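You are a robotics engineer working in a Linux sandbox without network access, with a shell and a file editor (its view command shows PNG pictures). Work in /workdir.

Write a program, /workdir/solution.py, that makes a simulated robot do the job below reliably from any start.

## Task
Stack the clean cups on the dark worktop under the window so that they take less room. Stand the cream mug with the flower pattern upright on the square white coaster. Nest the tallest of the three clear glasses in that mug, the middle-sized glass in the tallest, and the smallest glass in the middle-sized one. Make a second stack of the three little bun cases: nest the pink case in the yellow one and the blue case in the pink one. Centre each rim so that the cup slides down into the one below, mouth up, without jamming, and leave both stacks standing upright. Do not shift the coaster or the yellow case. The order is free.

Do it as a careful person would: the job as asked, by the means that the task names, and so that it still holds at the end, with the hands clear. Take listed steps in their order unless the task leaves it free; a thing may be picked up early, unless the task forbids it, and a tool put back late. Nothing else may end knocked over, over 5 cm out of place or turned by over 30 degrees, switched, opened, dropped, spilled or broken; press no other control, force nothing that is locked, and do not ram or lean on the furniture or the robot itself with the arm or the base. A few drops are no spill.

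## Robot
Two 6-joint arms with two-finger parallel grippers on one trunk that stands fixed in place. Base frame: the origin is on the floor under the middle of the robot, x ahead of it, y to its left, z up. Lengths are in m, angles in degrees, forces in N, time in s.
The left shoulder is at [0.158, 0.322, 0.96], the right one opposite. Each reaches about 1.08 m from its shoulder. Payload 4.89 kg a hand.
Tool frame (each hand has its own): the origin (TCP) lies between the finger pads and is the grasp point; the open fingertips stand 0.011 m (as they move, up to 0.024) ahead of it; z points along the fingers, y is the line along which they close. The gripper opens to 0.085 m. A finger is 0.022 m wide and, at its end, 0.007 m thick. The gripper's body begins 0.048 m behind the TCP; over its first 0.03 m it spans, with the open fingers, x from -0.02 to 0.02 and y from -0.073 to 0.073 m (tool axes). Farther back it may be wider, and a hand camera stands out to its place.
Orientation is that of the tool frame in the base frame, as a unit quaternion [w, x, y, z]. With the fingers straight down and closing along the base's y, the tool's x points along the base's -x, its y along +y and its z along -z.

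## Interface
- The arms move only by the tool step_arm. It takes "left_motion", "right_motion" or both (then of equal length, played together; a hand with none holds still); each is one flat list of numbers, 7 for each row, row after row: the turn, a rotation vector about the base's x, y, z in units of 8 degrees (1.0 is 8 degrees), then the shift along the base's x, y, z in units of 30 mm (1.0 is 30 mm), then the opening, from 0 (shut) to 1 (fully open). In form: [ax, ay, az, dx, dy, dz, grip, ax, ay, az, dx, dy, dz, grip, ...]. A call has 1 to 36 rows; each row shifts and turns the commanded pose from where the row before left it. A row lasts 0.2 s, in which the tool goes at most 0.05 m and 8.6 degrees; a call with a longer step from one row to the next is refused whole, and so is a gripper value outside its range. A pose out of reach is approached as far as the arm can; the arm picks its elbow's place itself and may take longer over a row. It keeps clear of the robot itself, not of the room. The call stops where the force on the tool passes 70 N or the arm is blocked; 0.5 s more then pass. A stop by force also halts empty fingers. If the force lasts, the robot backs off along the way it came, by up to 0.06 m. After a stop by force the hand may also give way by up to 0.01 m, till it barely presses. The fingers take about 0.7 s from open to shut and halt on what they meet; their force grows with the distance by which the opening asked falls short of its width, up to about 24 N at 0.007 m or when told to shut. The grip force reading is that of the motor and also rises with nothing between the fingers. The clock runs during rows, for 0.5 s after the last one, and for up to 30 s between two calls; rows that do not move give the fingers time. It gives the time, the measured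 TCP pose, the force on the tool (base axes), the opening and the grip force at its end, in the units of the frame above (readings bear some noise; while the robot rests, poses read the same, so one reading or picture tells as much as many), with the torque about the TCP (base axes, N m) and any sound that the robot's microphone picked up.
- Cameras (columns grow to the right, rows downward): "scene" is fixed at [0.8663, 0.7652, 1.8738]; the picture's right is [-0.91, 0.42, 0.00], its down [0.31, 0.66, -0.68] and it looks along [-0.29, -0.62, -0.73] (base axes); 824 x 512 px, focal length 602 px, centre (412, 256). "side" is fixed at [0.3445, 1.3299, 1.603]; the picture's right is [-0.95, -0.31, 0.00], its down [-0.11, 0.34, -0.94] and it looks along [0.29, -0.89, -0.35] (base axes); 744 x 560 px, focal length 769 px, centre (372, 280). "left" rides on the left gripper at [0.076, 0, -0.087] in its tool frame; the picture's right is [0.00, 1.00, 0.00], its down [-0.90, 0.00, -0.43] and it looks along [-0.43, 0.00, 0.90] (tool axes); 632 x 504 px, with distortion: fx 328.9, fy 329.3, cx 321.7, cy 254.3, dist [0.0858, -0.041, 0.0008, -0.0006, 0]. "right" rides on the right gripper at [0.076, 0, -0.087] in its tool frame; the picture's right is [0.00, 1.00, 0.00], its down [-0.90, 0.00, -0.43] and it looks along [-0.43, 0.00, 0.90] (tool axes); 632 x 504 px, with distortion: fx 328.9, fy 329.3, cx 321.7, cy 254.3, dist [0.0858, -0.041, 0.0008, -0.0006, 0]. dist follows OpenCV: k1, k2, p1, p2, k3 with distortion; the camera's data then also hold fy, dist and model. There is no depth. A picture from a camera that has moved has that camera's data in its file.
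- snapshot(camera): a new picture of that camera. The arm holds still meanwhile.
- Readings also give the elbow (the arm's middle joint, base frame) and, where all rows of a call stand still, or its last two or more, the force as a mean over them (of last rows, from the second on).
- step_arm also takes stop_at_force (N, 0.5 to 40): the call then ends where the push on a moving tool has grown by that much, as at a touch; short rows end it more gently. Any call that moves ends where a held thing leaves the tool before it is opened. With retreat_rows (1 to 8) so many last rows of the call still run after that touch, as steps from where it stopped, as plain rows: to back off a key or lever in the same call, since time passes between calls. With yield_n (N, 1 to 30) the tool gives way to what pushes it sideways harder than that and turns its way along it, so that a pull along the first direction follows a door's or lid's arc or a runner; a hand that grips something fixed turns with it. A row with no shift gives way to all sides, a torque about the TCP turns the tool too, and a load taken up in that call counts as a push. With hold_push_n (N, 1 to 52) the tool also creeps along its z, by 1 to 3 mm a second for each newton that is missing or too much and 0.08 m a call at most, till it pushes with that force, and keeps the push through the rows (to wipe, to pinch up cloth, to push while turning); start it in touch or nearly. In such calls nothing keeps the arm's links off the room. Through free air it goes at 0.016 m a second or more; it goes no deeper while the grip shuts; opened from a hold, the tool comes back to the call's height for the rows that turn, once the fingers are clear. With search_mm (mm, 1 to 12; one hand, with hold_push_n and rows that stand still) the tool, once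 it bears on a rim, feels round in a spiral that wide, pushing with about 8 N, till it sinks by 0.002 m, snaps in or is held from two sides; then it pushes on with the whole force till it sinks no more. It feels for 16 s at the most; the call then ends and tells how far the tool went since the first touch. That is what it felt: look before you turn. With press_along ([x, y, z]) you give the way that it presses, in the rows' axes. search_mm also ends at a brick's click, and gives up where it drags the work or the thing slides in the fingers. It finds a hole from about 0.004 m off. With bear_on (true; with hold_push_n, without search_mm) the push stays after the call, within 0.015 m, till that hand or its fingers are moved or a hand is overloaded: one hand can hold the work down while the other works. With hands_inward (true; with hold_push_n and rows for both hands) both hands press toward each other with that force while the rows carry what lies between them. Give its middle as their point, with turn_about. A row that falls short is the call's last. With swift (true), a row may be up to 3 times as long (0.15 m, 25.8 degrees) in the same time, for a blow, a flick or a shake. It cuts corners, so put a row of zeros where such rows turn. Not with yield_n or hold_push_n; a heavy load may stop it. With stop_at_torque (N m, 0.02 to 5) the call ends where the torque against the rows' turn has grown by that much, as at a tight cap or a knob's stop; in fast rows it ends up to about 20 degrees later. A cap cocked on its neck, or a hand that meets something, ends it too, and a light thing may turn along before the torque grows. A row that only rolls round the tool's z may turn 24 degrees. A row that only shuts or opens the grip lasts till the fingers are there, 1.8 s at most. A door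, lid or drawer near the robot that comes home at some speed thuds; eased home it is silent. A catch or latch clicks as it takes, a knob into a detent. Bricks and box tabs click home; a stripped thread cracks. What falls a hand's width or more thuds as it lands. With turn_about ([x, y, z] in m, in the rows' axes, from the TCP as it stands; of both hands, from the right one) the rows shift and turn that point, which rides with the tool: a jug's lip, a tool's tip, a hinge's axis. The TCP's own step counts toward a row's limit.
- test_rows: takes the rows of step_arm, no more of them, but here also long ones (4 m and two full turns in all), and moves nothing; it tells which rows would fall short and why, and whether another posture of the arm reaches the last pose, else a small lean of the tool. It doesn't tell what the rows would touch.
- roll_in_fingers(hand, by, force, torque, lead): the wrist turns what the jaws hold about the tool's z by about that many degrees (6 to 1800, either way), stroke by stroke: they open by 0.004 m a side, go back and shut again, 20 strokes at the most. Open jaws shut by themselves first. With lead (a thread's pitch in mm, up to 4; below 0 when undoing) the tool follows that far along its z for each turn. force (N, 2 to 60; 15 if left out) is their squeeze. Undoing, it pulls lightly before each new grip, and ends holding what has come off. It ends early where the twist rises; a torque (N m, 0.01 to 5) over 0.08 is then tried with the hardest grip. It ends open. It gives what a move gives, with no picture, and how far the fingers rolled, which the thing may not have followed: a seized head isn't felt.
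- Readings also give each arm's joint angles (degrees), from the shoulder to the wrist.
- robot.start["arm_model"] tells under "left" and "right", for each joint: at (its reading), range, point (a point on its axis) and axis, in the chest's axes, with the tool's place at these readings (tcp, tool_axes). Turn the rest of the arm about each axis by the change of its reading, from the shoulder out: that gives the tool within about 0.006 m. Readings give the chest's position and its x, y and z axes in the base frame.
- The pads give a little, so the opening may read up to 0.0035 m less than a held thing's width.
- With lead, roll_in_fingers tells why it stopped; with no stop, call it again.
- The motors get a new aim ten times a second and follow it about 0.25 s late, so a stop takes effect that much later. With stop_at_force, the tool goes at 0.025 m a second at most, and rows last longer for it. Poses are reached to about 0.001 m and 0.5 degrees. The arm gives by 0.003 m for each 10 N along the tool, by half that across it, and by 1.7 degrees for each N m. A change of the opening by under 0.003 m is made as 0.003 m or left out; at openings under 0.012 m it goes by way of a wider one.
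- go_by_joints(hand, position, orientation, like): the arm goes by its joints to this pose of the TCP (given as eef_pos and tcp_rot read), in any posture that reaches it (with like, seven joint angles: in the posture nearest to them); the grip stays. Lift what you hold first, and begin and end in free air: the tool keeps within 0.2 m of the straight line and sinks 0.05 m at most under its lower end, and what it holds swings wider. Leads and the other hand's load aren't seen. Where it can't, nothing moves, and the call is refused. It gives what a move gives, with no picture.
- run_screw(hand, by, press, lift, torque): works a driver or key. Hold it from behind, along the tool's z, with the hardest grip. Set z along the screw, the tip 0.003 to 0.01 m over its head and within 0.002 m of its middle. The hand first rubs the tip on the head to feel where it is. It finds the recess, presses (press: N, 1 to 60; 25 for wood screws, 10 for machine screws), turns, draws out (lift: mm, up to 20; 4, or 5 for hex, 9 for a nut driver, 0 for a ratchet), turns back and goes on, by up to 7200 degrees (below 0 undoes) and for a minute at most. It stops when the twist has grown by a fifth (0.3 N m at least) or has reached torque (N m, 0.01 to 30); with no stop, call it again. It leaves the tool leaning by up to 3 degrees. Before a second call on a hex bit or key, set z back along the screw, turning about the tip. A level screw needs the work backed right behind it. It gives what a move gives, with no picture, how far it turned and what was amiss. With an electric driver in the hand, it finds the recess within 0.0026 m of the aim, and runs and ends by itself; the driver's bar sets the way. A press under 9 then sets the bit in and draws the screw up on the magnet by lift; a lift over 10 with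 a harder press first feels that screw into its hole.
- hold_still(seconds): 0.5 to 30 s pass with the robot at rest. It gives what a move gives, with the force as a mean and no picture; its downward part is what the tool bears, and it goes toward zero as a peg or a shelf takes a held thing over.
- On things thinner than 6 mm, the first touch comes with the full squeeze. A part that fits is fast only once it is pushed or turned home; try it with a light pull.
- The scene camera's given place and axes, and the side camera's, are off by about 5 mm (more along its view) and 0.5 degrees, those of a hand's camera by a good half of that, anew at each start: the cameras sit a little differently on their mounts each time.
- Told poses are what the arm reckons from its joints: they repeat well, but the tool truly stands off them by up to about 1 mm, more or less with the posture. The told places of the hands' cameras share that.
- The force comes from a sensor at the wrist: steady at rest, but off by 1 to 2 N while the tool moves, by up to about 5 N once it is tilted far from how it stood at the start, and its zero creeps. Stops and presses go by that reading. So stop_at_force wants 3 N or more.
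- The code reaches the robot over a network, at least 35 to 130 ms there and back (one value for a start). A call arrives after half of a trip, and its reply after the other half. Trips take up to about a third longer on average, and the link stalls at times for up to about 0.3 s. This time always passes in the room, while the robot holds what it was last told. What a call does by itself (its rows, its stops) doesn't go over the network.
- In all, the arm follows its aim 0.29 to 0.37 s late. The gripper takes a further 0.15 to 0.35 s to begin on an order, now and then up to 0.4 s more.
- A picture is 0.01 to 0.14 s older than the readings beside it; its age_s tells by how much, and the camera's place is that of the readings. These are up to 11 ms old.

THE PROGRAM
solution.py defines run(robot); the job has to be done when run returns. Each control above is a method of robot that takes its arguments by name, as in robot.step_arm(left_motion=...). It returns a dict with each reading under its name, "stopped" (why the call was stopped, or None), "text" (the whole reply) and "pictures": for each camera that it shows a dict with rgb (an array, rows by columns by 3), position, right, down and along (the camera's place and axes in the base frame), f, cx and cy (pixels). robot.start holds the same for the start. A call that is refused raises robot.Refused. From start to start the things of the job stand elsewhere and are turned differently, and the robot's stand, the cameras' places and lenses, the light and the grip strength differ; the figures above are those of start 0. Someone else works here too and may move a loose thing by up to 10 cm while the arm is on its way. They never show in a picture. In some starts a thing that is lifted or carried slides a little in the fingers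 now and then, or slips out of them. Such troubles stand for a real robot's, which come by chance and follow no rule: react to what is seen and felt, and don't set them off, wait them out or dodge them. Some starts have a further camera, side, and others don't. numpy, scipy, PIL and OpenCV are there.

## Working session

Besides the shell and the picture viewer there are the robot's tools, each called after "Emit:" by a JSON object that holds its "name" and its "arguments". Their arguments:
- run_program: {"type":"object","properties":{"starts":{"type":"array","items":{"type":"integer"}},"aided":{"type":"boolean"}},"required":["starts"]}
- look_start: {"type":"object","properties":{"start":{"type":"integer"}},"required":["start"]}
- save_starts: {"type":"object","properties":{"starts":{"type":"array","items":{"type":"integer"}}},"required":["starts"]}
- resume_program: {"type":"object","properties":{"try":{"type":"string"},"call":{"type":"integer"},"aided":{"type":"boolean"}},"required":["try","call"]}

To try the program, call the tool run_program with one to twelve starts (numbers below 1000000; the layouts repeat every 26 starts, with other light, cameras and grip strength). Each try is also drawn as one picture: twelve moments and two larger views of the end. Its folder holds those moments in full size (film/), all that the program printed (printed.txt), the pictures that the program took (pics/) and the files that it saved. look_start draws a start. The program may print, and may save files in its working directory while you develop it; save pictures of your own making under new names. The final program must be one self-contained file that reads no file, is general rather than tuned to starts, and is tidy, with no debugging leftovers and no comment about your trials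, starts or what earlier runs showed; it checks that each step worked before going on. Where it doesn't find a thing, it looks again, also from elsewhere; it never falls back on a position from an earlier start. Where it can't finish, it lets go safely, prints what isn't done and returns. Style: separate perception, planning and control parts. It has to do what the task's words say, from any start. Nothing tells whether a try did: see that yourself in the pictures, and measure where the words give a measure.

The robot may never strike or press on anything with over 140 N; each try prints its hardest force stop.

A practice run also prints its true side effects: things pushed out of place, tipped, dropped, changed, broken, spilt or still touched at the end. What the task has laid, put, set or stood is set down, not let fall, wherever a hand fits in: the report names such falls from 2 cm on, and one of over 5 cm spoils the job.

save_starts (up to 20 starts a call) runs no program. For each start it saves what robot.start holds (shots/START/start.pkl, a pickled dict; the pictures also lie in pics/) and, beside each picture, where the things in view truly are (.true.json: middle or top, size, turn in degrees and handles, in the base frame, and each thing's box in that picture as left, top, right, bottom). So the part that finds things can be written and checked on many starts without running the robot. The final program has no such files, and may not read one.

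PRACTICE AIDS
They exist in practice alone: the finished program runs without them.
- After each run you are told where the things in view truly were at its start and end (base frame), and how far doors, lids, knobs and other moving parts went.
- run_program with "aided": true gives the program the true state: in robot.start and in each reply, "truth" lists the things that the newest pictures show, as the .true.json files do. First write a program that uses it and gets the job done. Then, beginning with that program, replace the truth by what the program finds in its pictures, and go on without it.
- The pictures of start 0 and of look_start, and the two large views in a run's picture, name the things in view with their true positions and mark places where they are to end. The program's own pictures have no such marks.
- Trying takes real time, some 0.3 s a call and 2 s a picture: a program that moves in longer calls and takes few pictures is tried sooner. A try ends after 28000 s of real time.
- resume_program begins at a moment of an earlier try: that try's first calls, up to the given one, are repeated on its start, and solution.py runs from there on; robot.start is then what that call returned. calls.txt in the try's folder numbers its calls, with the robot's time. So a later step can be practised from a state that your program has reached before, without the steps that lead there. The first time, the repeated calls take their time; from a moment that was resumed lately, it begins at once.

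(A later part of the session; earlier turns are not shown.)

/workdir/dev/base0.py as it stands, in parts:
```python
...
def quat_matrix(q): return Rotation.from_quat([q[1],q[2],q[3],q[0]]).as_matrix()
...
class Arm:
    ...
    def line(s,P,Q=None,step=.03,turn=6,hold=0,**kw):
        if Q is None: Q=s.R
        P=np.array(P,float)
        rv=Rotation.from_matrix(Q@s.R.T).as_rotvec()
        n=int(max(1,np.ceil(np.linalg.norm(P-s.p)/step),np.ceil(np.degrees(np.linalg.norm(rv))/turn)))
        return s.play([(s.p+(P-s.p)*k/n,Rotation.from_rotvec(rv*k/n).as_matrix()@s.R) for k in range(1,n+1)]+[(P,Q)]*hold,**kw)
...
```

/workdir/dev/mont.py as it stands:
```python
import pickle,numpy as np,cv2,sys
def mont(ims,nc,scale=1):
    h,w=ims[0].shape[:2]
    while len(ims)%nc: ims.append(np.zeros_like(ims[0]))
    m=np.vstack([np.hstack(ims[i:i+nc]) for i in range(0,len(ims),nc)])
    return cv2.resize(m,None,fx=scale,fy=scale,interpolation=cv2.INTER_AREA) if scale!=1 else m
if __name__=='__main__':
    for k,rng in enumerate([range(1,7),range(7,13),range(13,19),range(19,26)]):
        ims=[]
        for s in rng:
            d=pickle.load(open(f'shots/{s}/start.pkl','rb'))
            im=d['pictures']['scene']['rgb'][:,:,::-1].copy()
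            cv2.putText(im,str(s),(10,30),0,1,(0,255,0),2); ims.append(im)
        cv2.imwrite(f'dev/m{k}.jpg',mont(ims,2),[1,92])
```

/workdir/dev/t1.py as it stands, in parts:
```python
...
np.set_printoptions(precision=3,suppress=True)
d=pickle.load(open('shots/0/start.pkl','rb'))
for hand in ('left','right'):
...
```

View /workdir/dev/z.jpg

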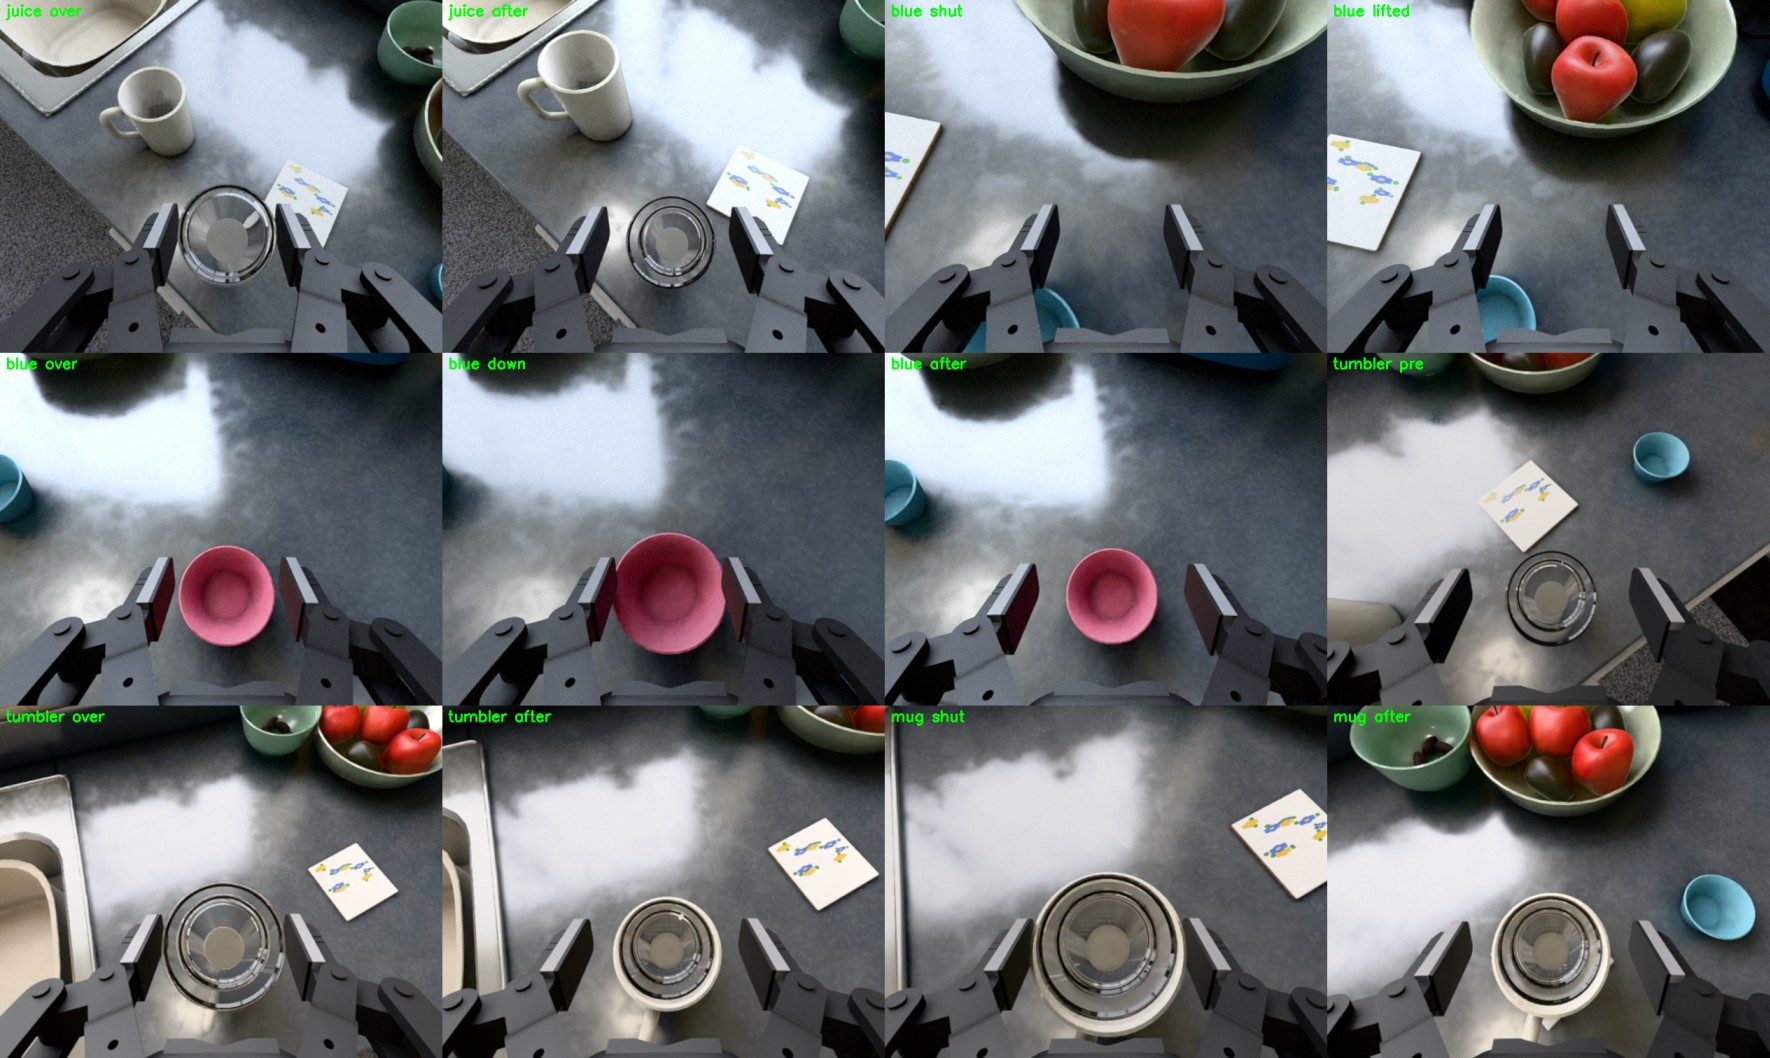

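```bash
cd /workdir; python3 - <<'E'
import sys; sys.path.insert(0,'dev')
from base0 import *
from mont import mont
np.set_printoptions(precision=2,suppress=True,linewidth=200)
ims=[]
for s in range(12):
    d=pickle.load(open(f'shots/{s}/start.pkl','rb'))
    for h in ('left','right'):
        p=d['pictures'][h]; R=quat_matrix(d[h+'_tcp_rot'])
        C=np.array([p['right'],p['down'],p['along']]).T
        M=R.T@C
        if s==0 and h=='left': M0=M; print(M0.round(4).tolist())
        if s<6: print(s,h,1000*R.T@(p['position']-d[h+'_eef_pos']),np.degrees(Rotation.from_matrix(M@M0.T).as_rotvec()),p['f'],p['fy'],p['cx'],p['cy'],p['dist']*100,d[h+'_gripper_width'])
        if h=='right':
            im=p['rgb'][285:504,90:560,::-1]; im=(255*(im/255.)**.7).astype(np.uint8).copy()
            for x in (117,345): cv2.line(im,(x,0),(x,219),(0,255,0),1)
            cv2.line(im,(0,23),(470,23),(0,255,0),1)
            ims.append(im)
cv2.imwrite('dev/z.jpg',mont(ims,3),[1,92])
E
ls -la --time-style=full-iso runs/003_start0/pics/*.png | awk '{print $7,$9}' | cut -c1-8,19- | sed 's/runs.003_start0.pics.//' | tr '\n' ' '
```

```text
[[-0.0002, -0.9025, -0.4307], [1.0, 0.0004, -0.0013], [0.0013, -0.4307, 0.9025]]
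0 left [ 77.3  -0.4 -86.4] [-0. -0. -0.] 328.9 329.3 321.7 254.3 [ 8.58 -4.1   0.08 -0.06  0.  ] 0.0853
0 right [ 76.   -0.6 -85.1] [ 0.   -0.02  0.06] 328.9 329.3 321.7 254.3 [ 8.58 -4.1   0.08 -0.06  0.  ] 0.0853
1 left [ 75.3   0.3 -86.1] [-0.04  0.02 -0.07] 328.9 329.3 321.7 254.3 [ 8.58 -4.1   0.08 -0.06  0.  ] 0.0851
1 right [ 76.83   0.74 -85.15] [-0.02  0.06 -0.02] 328.9 329.3 321.7 254.3 [ 8.58 -4.1   0.08 -0.06  0.  ] 0.0851
2 left [ 75.8   0.6 -86. ] [-0.02  0.01  0.09] 328.9 329.3 321.7 254.3 [ 8.58 -4.1   0.08 -0.06  0.  ] 0.0852
2 right [ 77.     0.72 -85.3 ] [0.03 0.03 0.12] 328.9 329.3 321.7 254.3 [ 8.58 -4.1   0.08 -0.06  0.  ] 0.0852
3 left [ 76.9    0.39 -86.3 ] [-0.12  0.03 -0.14] 328.9 329.3 321.7 254.3 [ 8.58 -4.1   0.08 -0.06  0.  ] 0.0853
3 right [ 76.67  -0.33 -85.05] [-0.06  0.02 -0.07] 328.9 329.3 321.7 254.3 [ 8.58 -4.1   0.08 -0.06  0.  ] 0.0853
4 left [ 75.3   0.3 -86.5] [-0.14  0.06 -0.04] 328.9 329.3 321.7 254.3 [ 8.58 -4.1   0.08 -0.06  0.  ] 0.0851
4 right [ 76.6    0.57 -85.4 ] [-0.14  0.03  0.01] 328.9 329.3 321.7 254.3 [ 8.58 -4.1   0.08 -0.06  0.  ] 0.0851
5 left [ 75.9   -0.95 -86.  ] [ 0.    0.06 -0.09] 328.9 329.3 321.7 254.3 [ 8.58 -4.1   0.08 -0.06  0.  ] 0.0852
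5 right [ 75.7    0.25 -85.3 ] [-0.02  0.08 -0.15] 328.9 329.3 321.7 254.3 [ 8.58 -4.1   0.08 -0.06  0.  ] 0.0852
00:00:00 000_left.png 00:00:00 000_right.png 00:00:00 000_scene.png 00:00:00 000_side.png 00:00:00 003_right.png 00:00:00 006_right.png 00:00:00 008_right.png 00:00:00 012_right.png 00:00:00 016_right.png 00:00:00 018_right.png 00:00:00 019_side.png 00:00:00 023_right.png 00:00:00 026_right.png 00:00:00 030_right.png 00:00:00 032_right.png 00:00:00 036_right.png 00:00:00 039_right.png 00:00:00 042_right.png 00:00:00 043_side.png 00:00:00 046_right.png 00:00:00 050_right.png 00:00:00 054_right.png 00:00:00 056_right.png 00:00:00 060_right.png 00:00:00 063_right.png 00:00:00 066_right.png 00:00:00 067_side.png 00:00:00 070_right.png 00:00:00 074_right.png 00:00:00 078_right.png 00:00:00 080_right.png 00:00:00 084_right.png 00:00:00 087_right.png 00:00:00 090_right.png 00:00:00 091_side.png 00:00:00 094_right.png 00:00:00 098_right.png 00:00:00 103_left.png 00:00:00 106_left.png 00:00:00 108_left.png 00:00:00 112_left.png 00:00:00 115_left.png 00:00:00 118_left.png 00:00:00 119_side.png 00:00:00 123_left.png 00:00:00 126_left.png 00:00:00 130_left.png 00:00:00 132_left.png 00:00:00 135_left.png 00:00:00 139_left.png 00:00:00 141_left.png 00:00:00 142_side.png 00:00:00 146_left.png 00:00:00 149_left.png 
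```

View /workdir/dev/z.jpg

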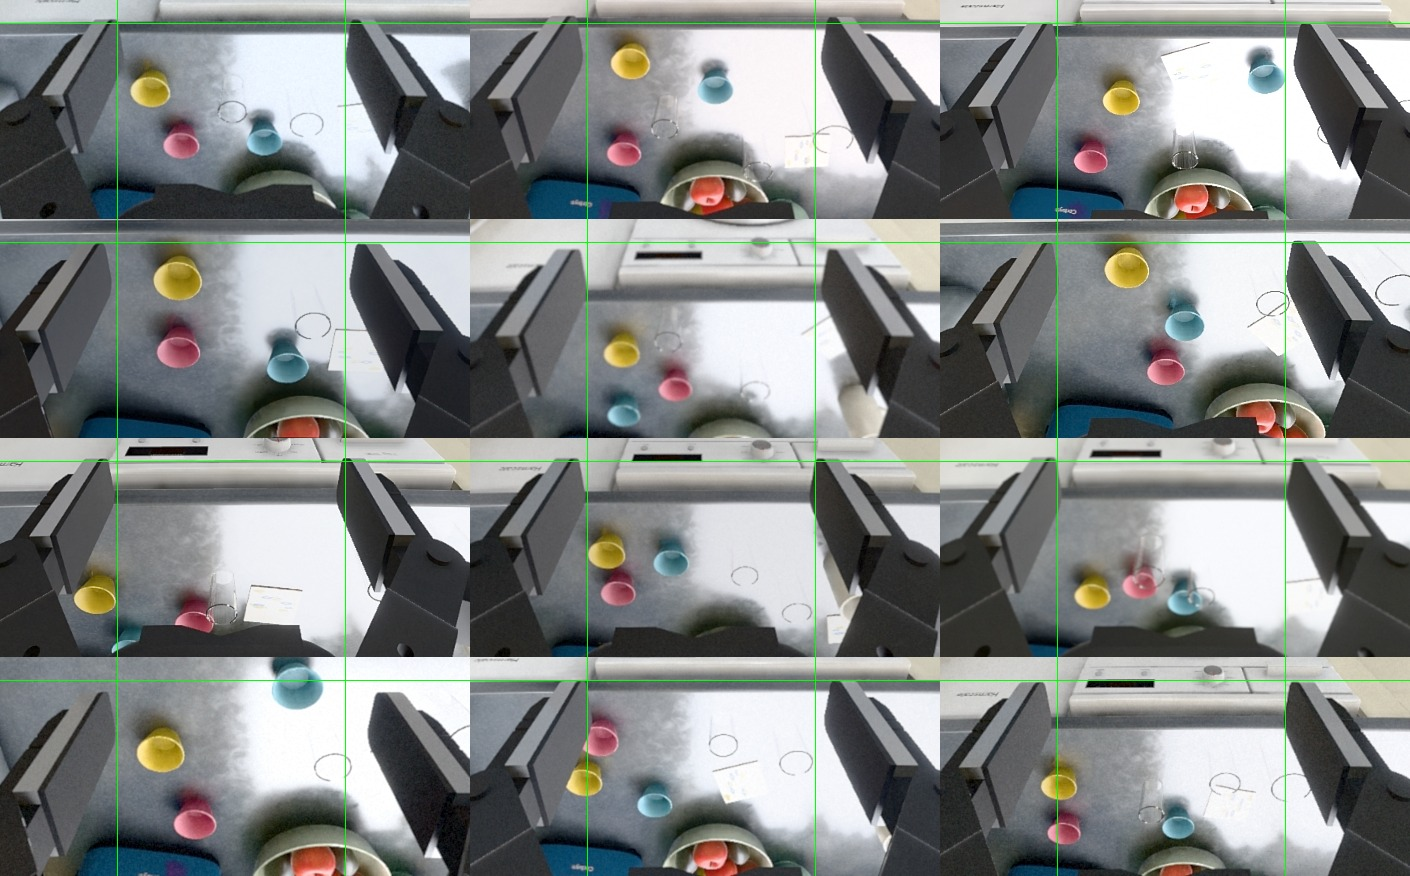

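```bash
cd /workdir; cat > dev/v0.py <<'E'
import sys; sys.path.insert(0,'/workdir/dev')
from base0 import *
from mont import mont
class V:
    def __init__(s,p):
        s.rgb=p['rgb']; s.pos=np.array(p['position']); s.C=np.array([p['right'],p['down'],p['along']]).T
        s.f=p['f']; s.fy=p.get('fy',p['f']); s.cx=p['cx']; s.cy=p['cy']; s.dist=p.get('dist',np.zeros(5))
    def project(s,P):
        c=(P-s.pos)@s.C; x=c[...,0]/c[...,2]; y=c[...,1]/c[...,2]
        k1,k2,p1,p2,k3=s.dist; r=x*x+y*y; g=1+r*(k1+r*(k2+r*k3))
        return np.stack([s.f*(x*g+2*p1*x*y+p2*(r+2*x*x))+s.cx,s.fy*(y*g+p1*(r+2*y*y)+2*p2*x*y)+s.cy],-1)
    def patch(s,c,half,n):
        a=np.linspace(half,-half,n); X,Y=np.meshgrid(a,a,indexing='ij')
        uv=s.project(np.stack([X+c[0],Y+c[1],0*X+c[2]],-1)).astype(np.float32)
        return cv2.remap(s.rgb,uv[...,0],uv[...,1],cv2.INTER_CUBIC)
E
python3 - <<'E'
import sys; sys.path.insert(0,'dev')
from v0 import *
np.set_printoptions(precision=2,suppress=True,linewidth=200)
L=pickle.load(open('runs/003_start0/log.pkl','rb'))
for tag,cam,r in L[::4]:
    if cam=='side': continue
    p=r['pictures'][cam]; R=quat_matrix(r[cam+'_tcp_rot']); C=np.array([p['right'],p['down'],p['along']]).T
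    print(tag,cam,1000*R.T@(p['position']-r[cam+'_eef_pos']),(R.T@C).ravel()[[0,4,5,6,8]]*100)
D={t:V(r['pictures'][c]) for t,c,r in L if c!='side'}
ims=[]
for t,c in [('sherry pre',(.793,-.225,.98)),('sherry shut',(.793,-.225,.98)),('juice pre',(.809,-.103,.99)),('sherry down',(.809,-.103,.99)),('tumbler pre',(.768,.068,1.01)),('tumbler shut',(.768,.068,1.01)),('juice down',(.768,.068,1.01)),('tumbler down',(.841,.251,1.008)),('pink pre',(.926,-.324,.941)),('tumbler high',(.841,.251,1.008)),('mug pre',(.841,.251,1.008)),('sherry pre',(.809,-.103,.99))]:
    im=D[t].patch(c,.05,401)[:,:,::-1].copy()
    for k in range(0,401,40): cv2.line(im,(k,196),(k,204),(0,255,0)); cv2.line(im,(196,k),(204,k),(0,255,0))
    cv2.putText(im,t,(5,18),0,.6,(0,255,0),1); ims.append(im)
cv2.imwrite('dev/z.jpg',mont(ims,4),[1,92])
E
```

```text
Traceback (most recent call last):
  File "<stdin>", line 7, in <module>
KeyError: 'right_tcp_rot'
```

View /workdir/dev/z.jpg

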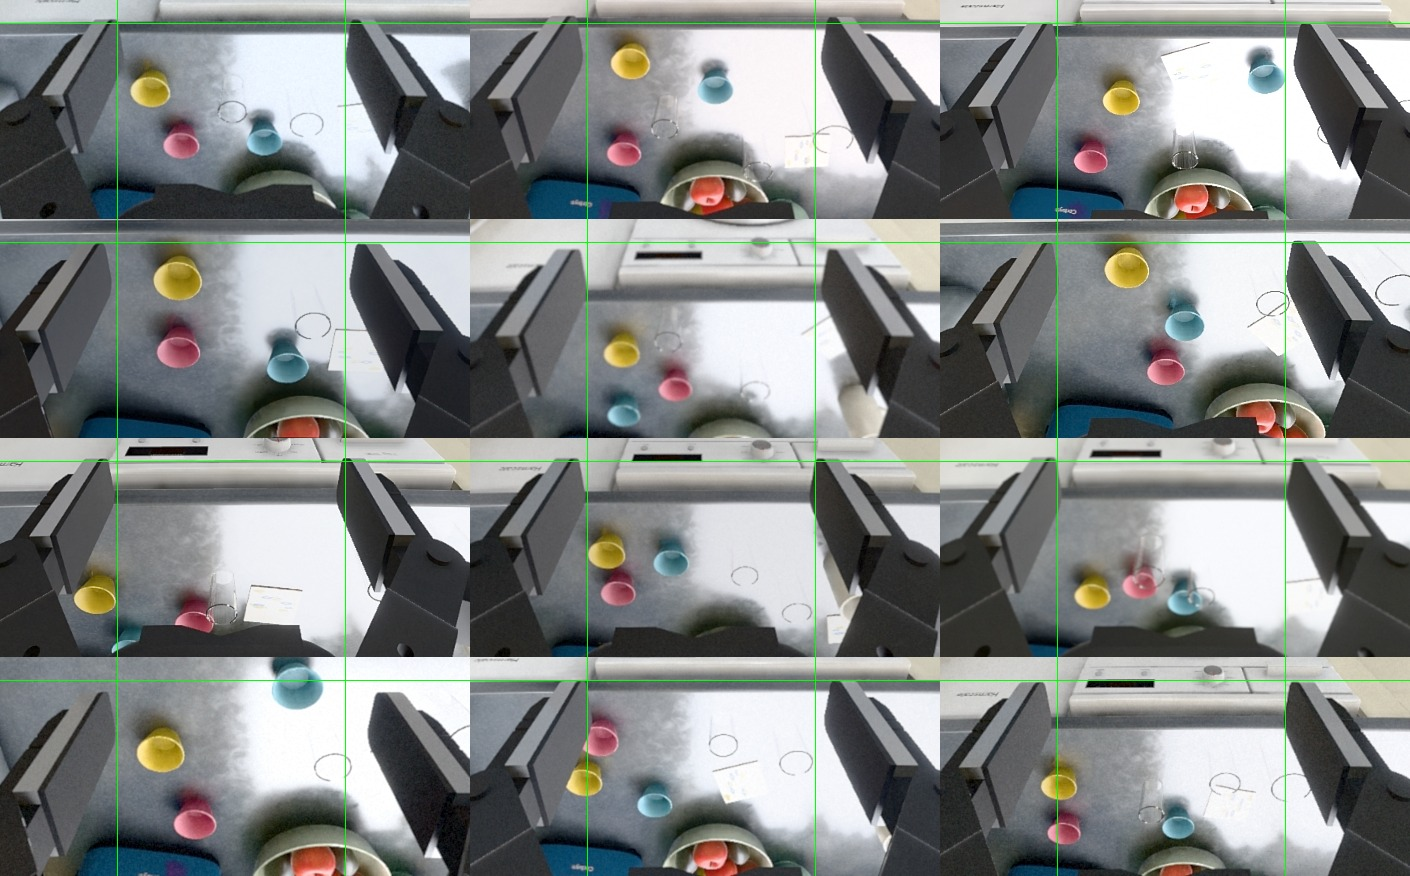

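```bash
cd /workdir; python3 - <<'E'
import sys; sys.path.insert(0,'dev')
from v0 import *
np.set_printoptions(precision=2,suppress=True,linewidth=200)
L=pickle.load(open('runs/003_start0/log.pkl','rb'))
print({k:v for k,v in L[1][2].items() if k not in('pictures','truth')})
for t,c,r in L[1:5]: print(t,{k:v for k,v in r['pictures'][c].items() if k in('position','along','age_s')}, r['pictures'][c]['position'].tolist())
D={t:V(r['pictures'][c]) for t,c,r in L if c!='side'}
ims=[]
for t,c in [('sherry pre',(.793,-.225,.98)),('sherry shut',(.793,-.225,.98)),('juice pre',(.809,-.103,.99)),('sherry down',(.809,-.103,.99)),('tumbler pre',(.768,.068,1.01)),('tumbler shut',(.768,.068,1.01)),('juice down',(.768,.068,1.01)),('tumbler down',(.841,.251,1.008)),('pink pre',(.926,-.324,.941)),('tumbler high',(.841,.251,1.008)),('mug pre',(.841,.251,1.008)),('sherry pre',(.809,-.103,.99))]:
    im=D[t].patch(c,.05,401)[:,:,::-1].copy()
    for k in range(0,401,40): cv2.line(im,(k,196),(k,204),(0,255,0)); cv2.line(im,(196,k),(204,k),(0,255,0))
    cv2.putText(im,t,(5,18),0,.6,(0,255,0),1); ims.append(im)
cv2.imwrite('dev/z.jpg',mont(ims,4),[1,92])
E
```

```text
{'stopped': None, 'text': 'taken', 'taken': ''}
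sherry high {'position': array([ 0.78, -0.23,  1.25]), 'along': array([ 0.31,  0.12, -0.94]), 'age_s': 0.108} [0.78, -0.2311, 1.2531]
sherry pre {'position': array([ 0.78, -0.23,  1.15]), 'along': array([ 0.31,  0.12, -0.94]), 'age_s': 0.112} [0.7792, -0.2314, 1.1537]
sherry shut {'position': array([ 0.78, -0.23,  1.11]), 'along': array([ 0.31,  0.12, -0.94]), 'age_s': 0.1} [0.7791, -0.2313, 1.1086]
sherry lifted {'position': array([ 0.78, -0.23,  1.2 ]), 'along': array([ 0.31,  0.12, -0.94]), 'age_s': 0.119} [0.7793, -0.2308, 1.2036]
```

View /workdir/dev/z.jpg

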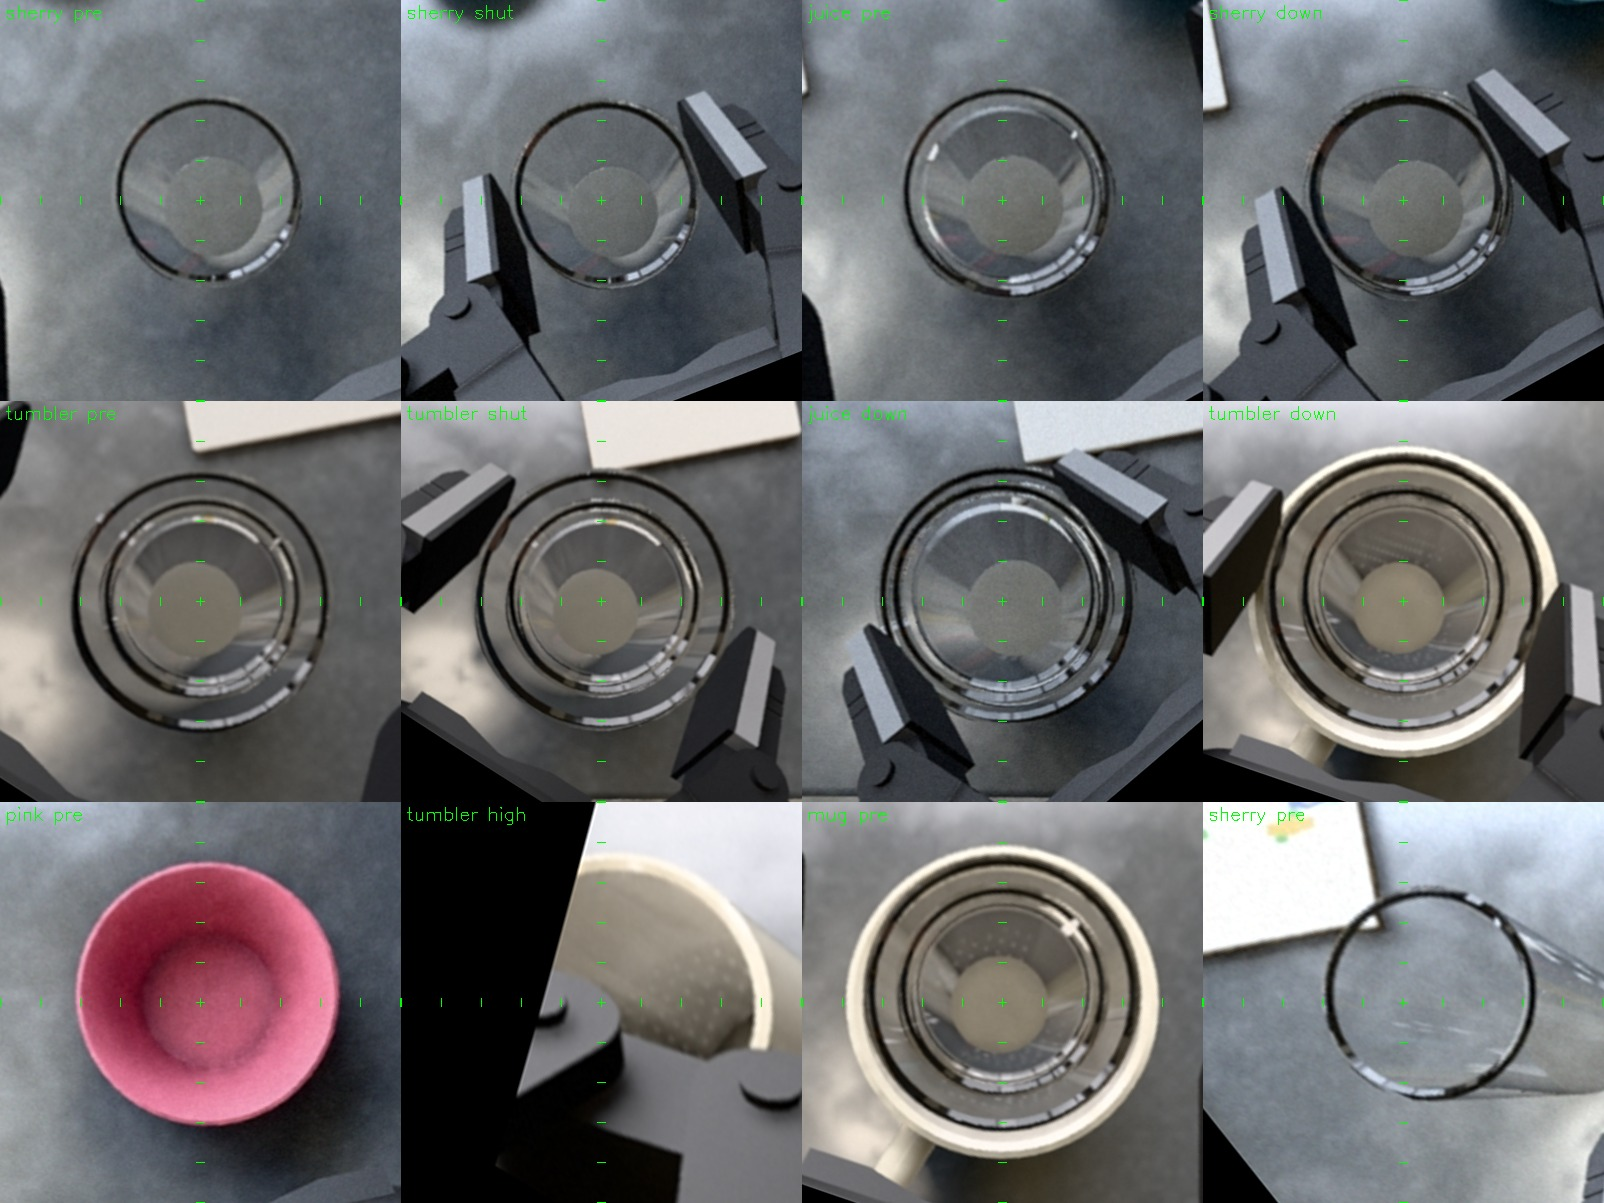

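```bash
cd /workdir; python3 - <<'E'
import sys; sys.path.insert(0,'dev')
from v0 import *
np.set_printoptions(precision=3,suppress=True,linewidth=200)
def hit(v,u,ax,val):
    d=v.C@np.array([(u[0]-v.cx)/v.f,(u[1]-v.cy)/v.f,1]); return v.pos+d*(val-v.pos[ax])/d[ax]
d=pickle.load(open('shots/0/start.pkl','rb')); v=V(d['pictures']['side'])
for u in [(439,109),(456,120),(274,117),(456,10),(420,134),(440,134),(310,127)]: print(u,hit(v,u,1,-.482))
def ortho(v,z,x0=.55,x1=1.35,y0=-.75,y1=.5,res=.0024):
    X,Y=np.meshgrid(np.arange(x1,x0,-res),np.arange(y1,y0,-res),indexing='ij')
    uv=v.project(np.stack([X,Y,0*X+z],-1)).astype(np.float32)
    im=cv2.remap(v.rgb,uv[...,0],uv[...,1],cv2.INTER_CUBIC)[:,:,::-1].copy()
    for x in np.arange(.6,x1,.1): r=int((x1-x)/res); cv2.line(im,(0,r),(2000,r),(0,160,0)); cv2.putText(im,f'{x:.1f}',(0,r),0,.4,(0,255,0))
    for y in np.arange(-.7,y1,.1): c=int((y1-y)/res); cv2.line(im,(c,0),(c,2000),(0,160,0)); cv2.putText(im,f'{y:.1f}',(c,12),0,.4,(0,255,0))
    return im
ims=[]
for s,z in [(25,.91),(9,.91),(6,.91),(25,.975),(9,.975),(6,.975),(4,.91),(20,.975),(4,.975)]:
    d=pickle.load(open(f'shots/{s}/start.pkl','rb')); im=ortho(V(d['pictures']['scene']),z); cv2.putText(im,f'{s} z{z}',(30,40),0,.7,(0,0,255),2); ims.append(im)
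cv2.imwrite('dev/z.jpg',mont(ims,3),[1,90])
E
```

```text
(439, 109) [ 0.765 -0.482  1.339]
(456, 120) [ 0.723 -0.482  1.315]
(274, 117) [ 1.196 -0.482  1.3  ]
(456, 10) [ 0.733 -0.482  1.561]
(420, 134) [ 0.81  -0.482  1.277]
(440, 134) [ 0.761 -0.482  1.28 ]
(310, 127) [ 1.097 -0.482  1.279]
```

View /workdir/dev/z.jpg

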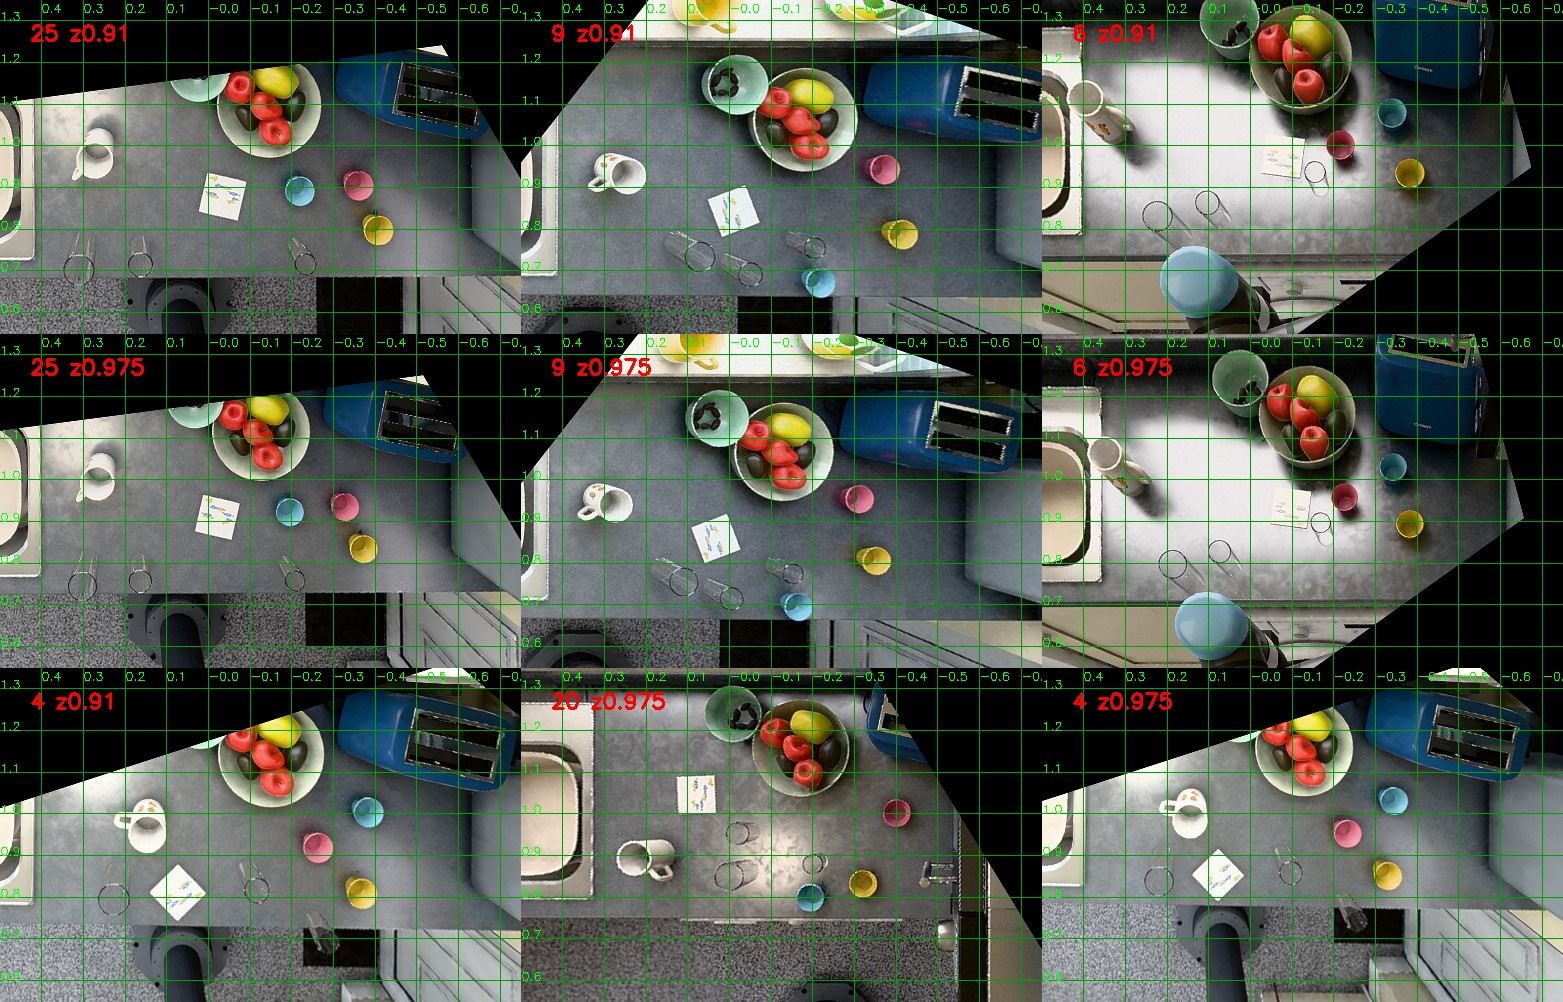

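```bash
cd /workdir; python3 - <<'E'
import sys; sys.path.insert(0,'dev')
from v0 import *
def box(im,v,lo,hi,col):
    import itertools
    c=np.array(list(itertools.product(*zip(lo,hi))))
    for i in range(8):
        for j in range(i):
            if (c[i]!=c[j]).sum()==1:
                P=np.linspace(c[i],c[j],20); ok=((P-v.pos)@v.C[:,2])>.1
                if ok.sum()>1: cv2.polylines(im,[v.project(P[ok]).round().astype(np.int32)],False,col,1)
def cyl(im,v,c,r,z):
    a=np.linspace(0,6.283,50); P=np.c_[c[0]+r*np.cos(a),c[1]+r*np.sin(a),0*a+z]; cv2.polylines(im,[v.project(P).round().astype(np.int32)],False,(0,255,255),1)
ims=[]
for s,c,e in [(0,'side',.685),(3,'scene',.685),(2,'scene',.635),(4,'scene',.735)]:
    d=pickle.load(open(f'shots/{s}/start.pkl','rb')); v=V(d['pictures'][c]); im=v.rgb[:512,:744,::-1].copy()
    box(im,v,(e,-.85,.91),(e+.6,.4,.9101),(0,255,0))
    box(im,v,(e+.09,-.80,.91),(e+.41,-.62,1.15),(0,0,255))
    box(im,v,(e+.04,-.82,1.305),(e+.51,-.482,1.565),(255,0,255))
    cyl(im,v,(e+.43,-.13),.115,.975); cyl(im,v,(e+.51,.035),.07,.97)
    for cc in [(e+.52,-.37),(e+.485,-.48)]:
        for z in (.91,1.1): cyl(im,v,cc,.095,z)
    ims.append(im)
cv2.imwrite('dev/z.jpg',mont(ims,2),[1,90])
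E
```

```text
(no output)
```

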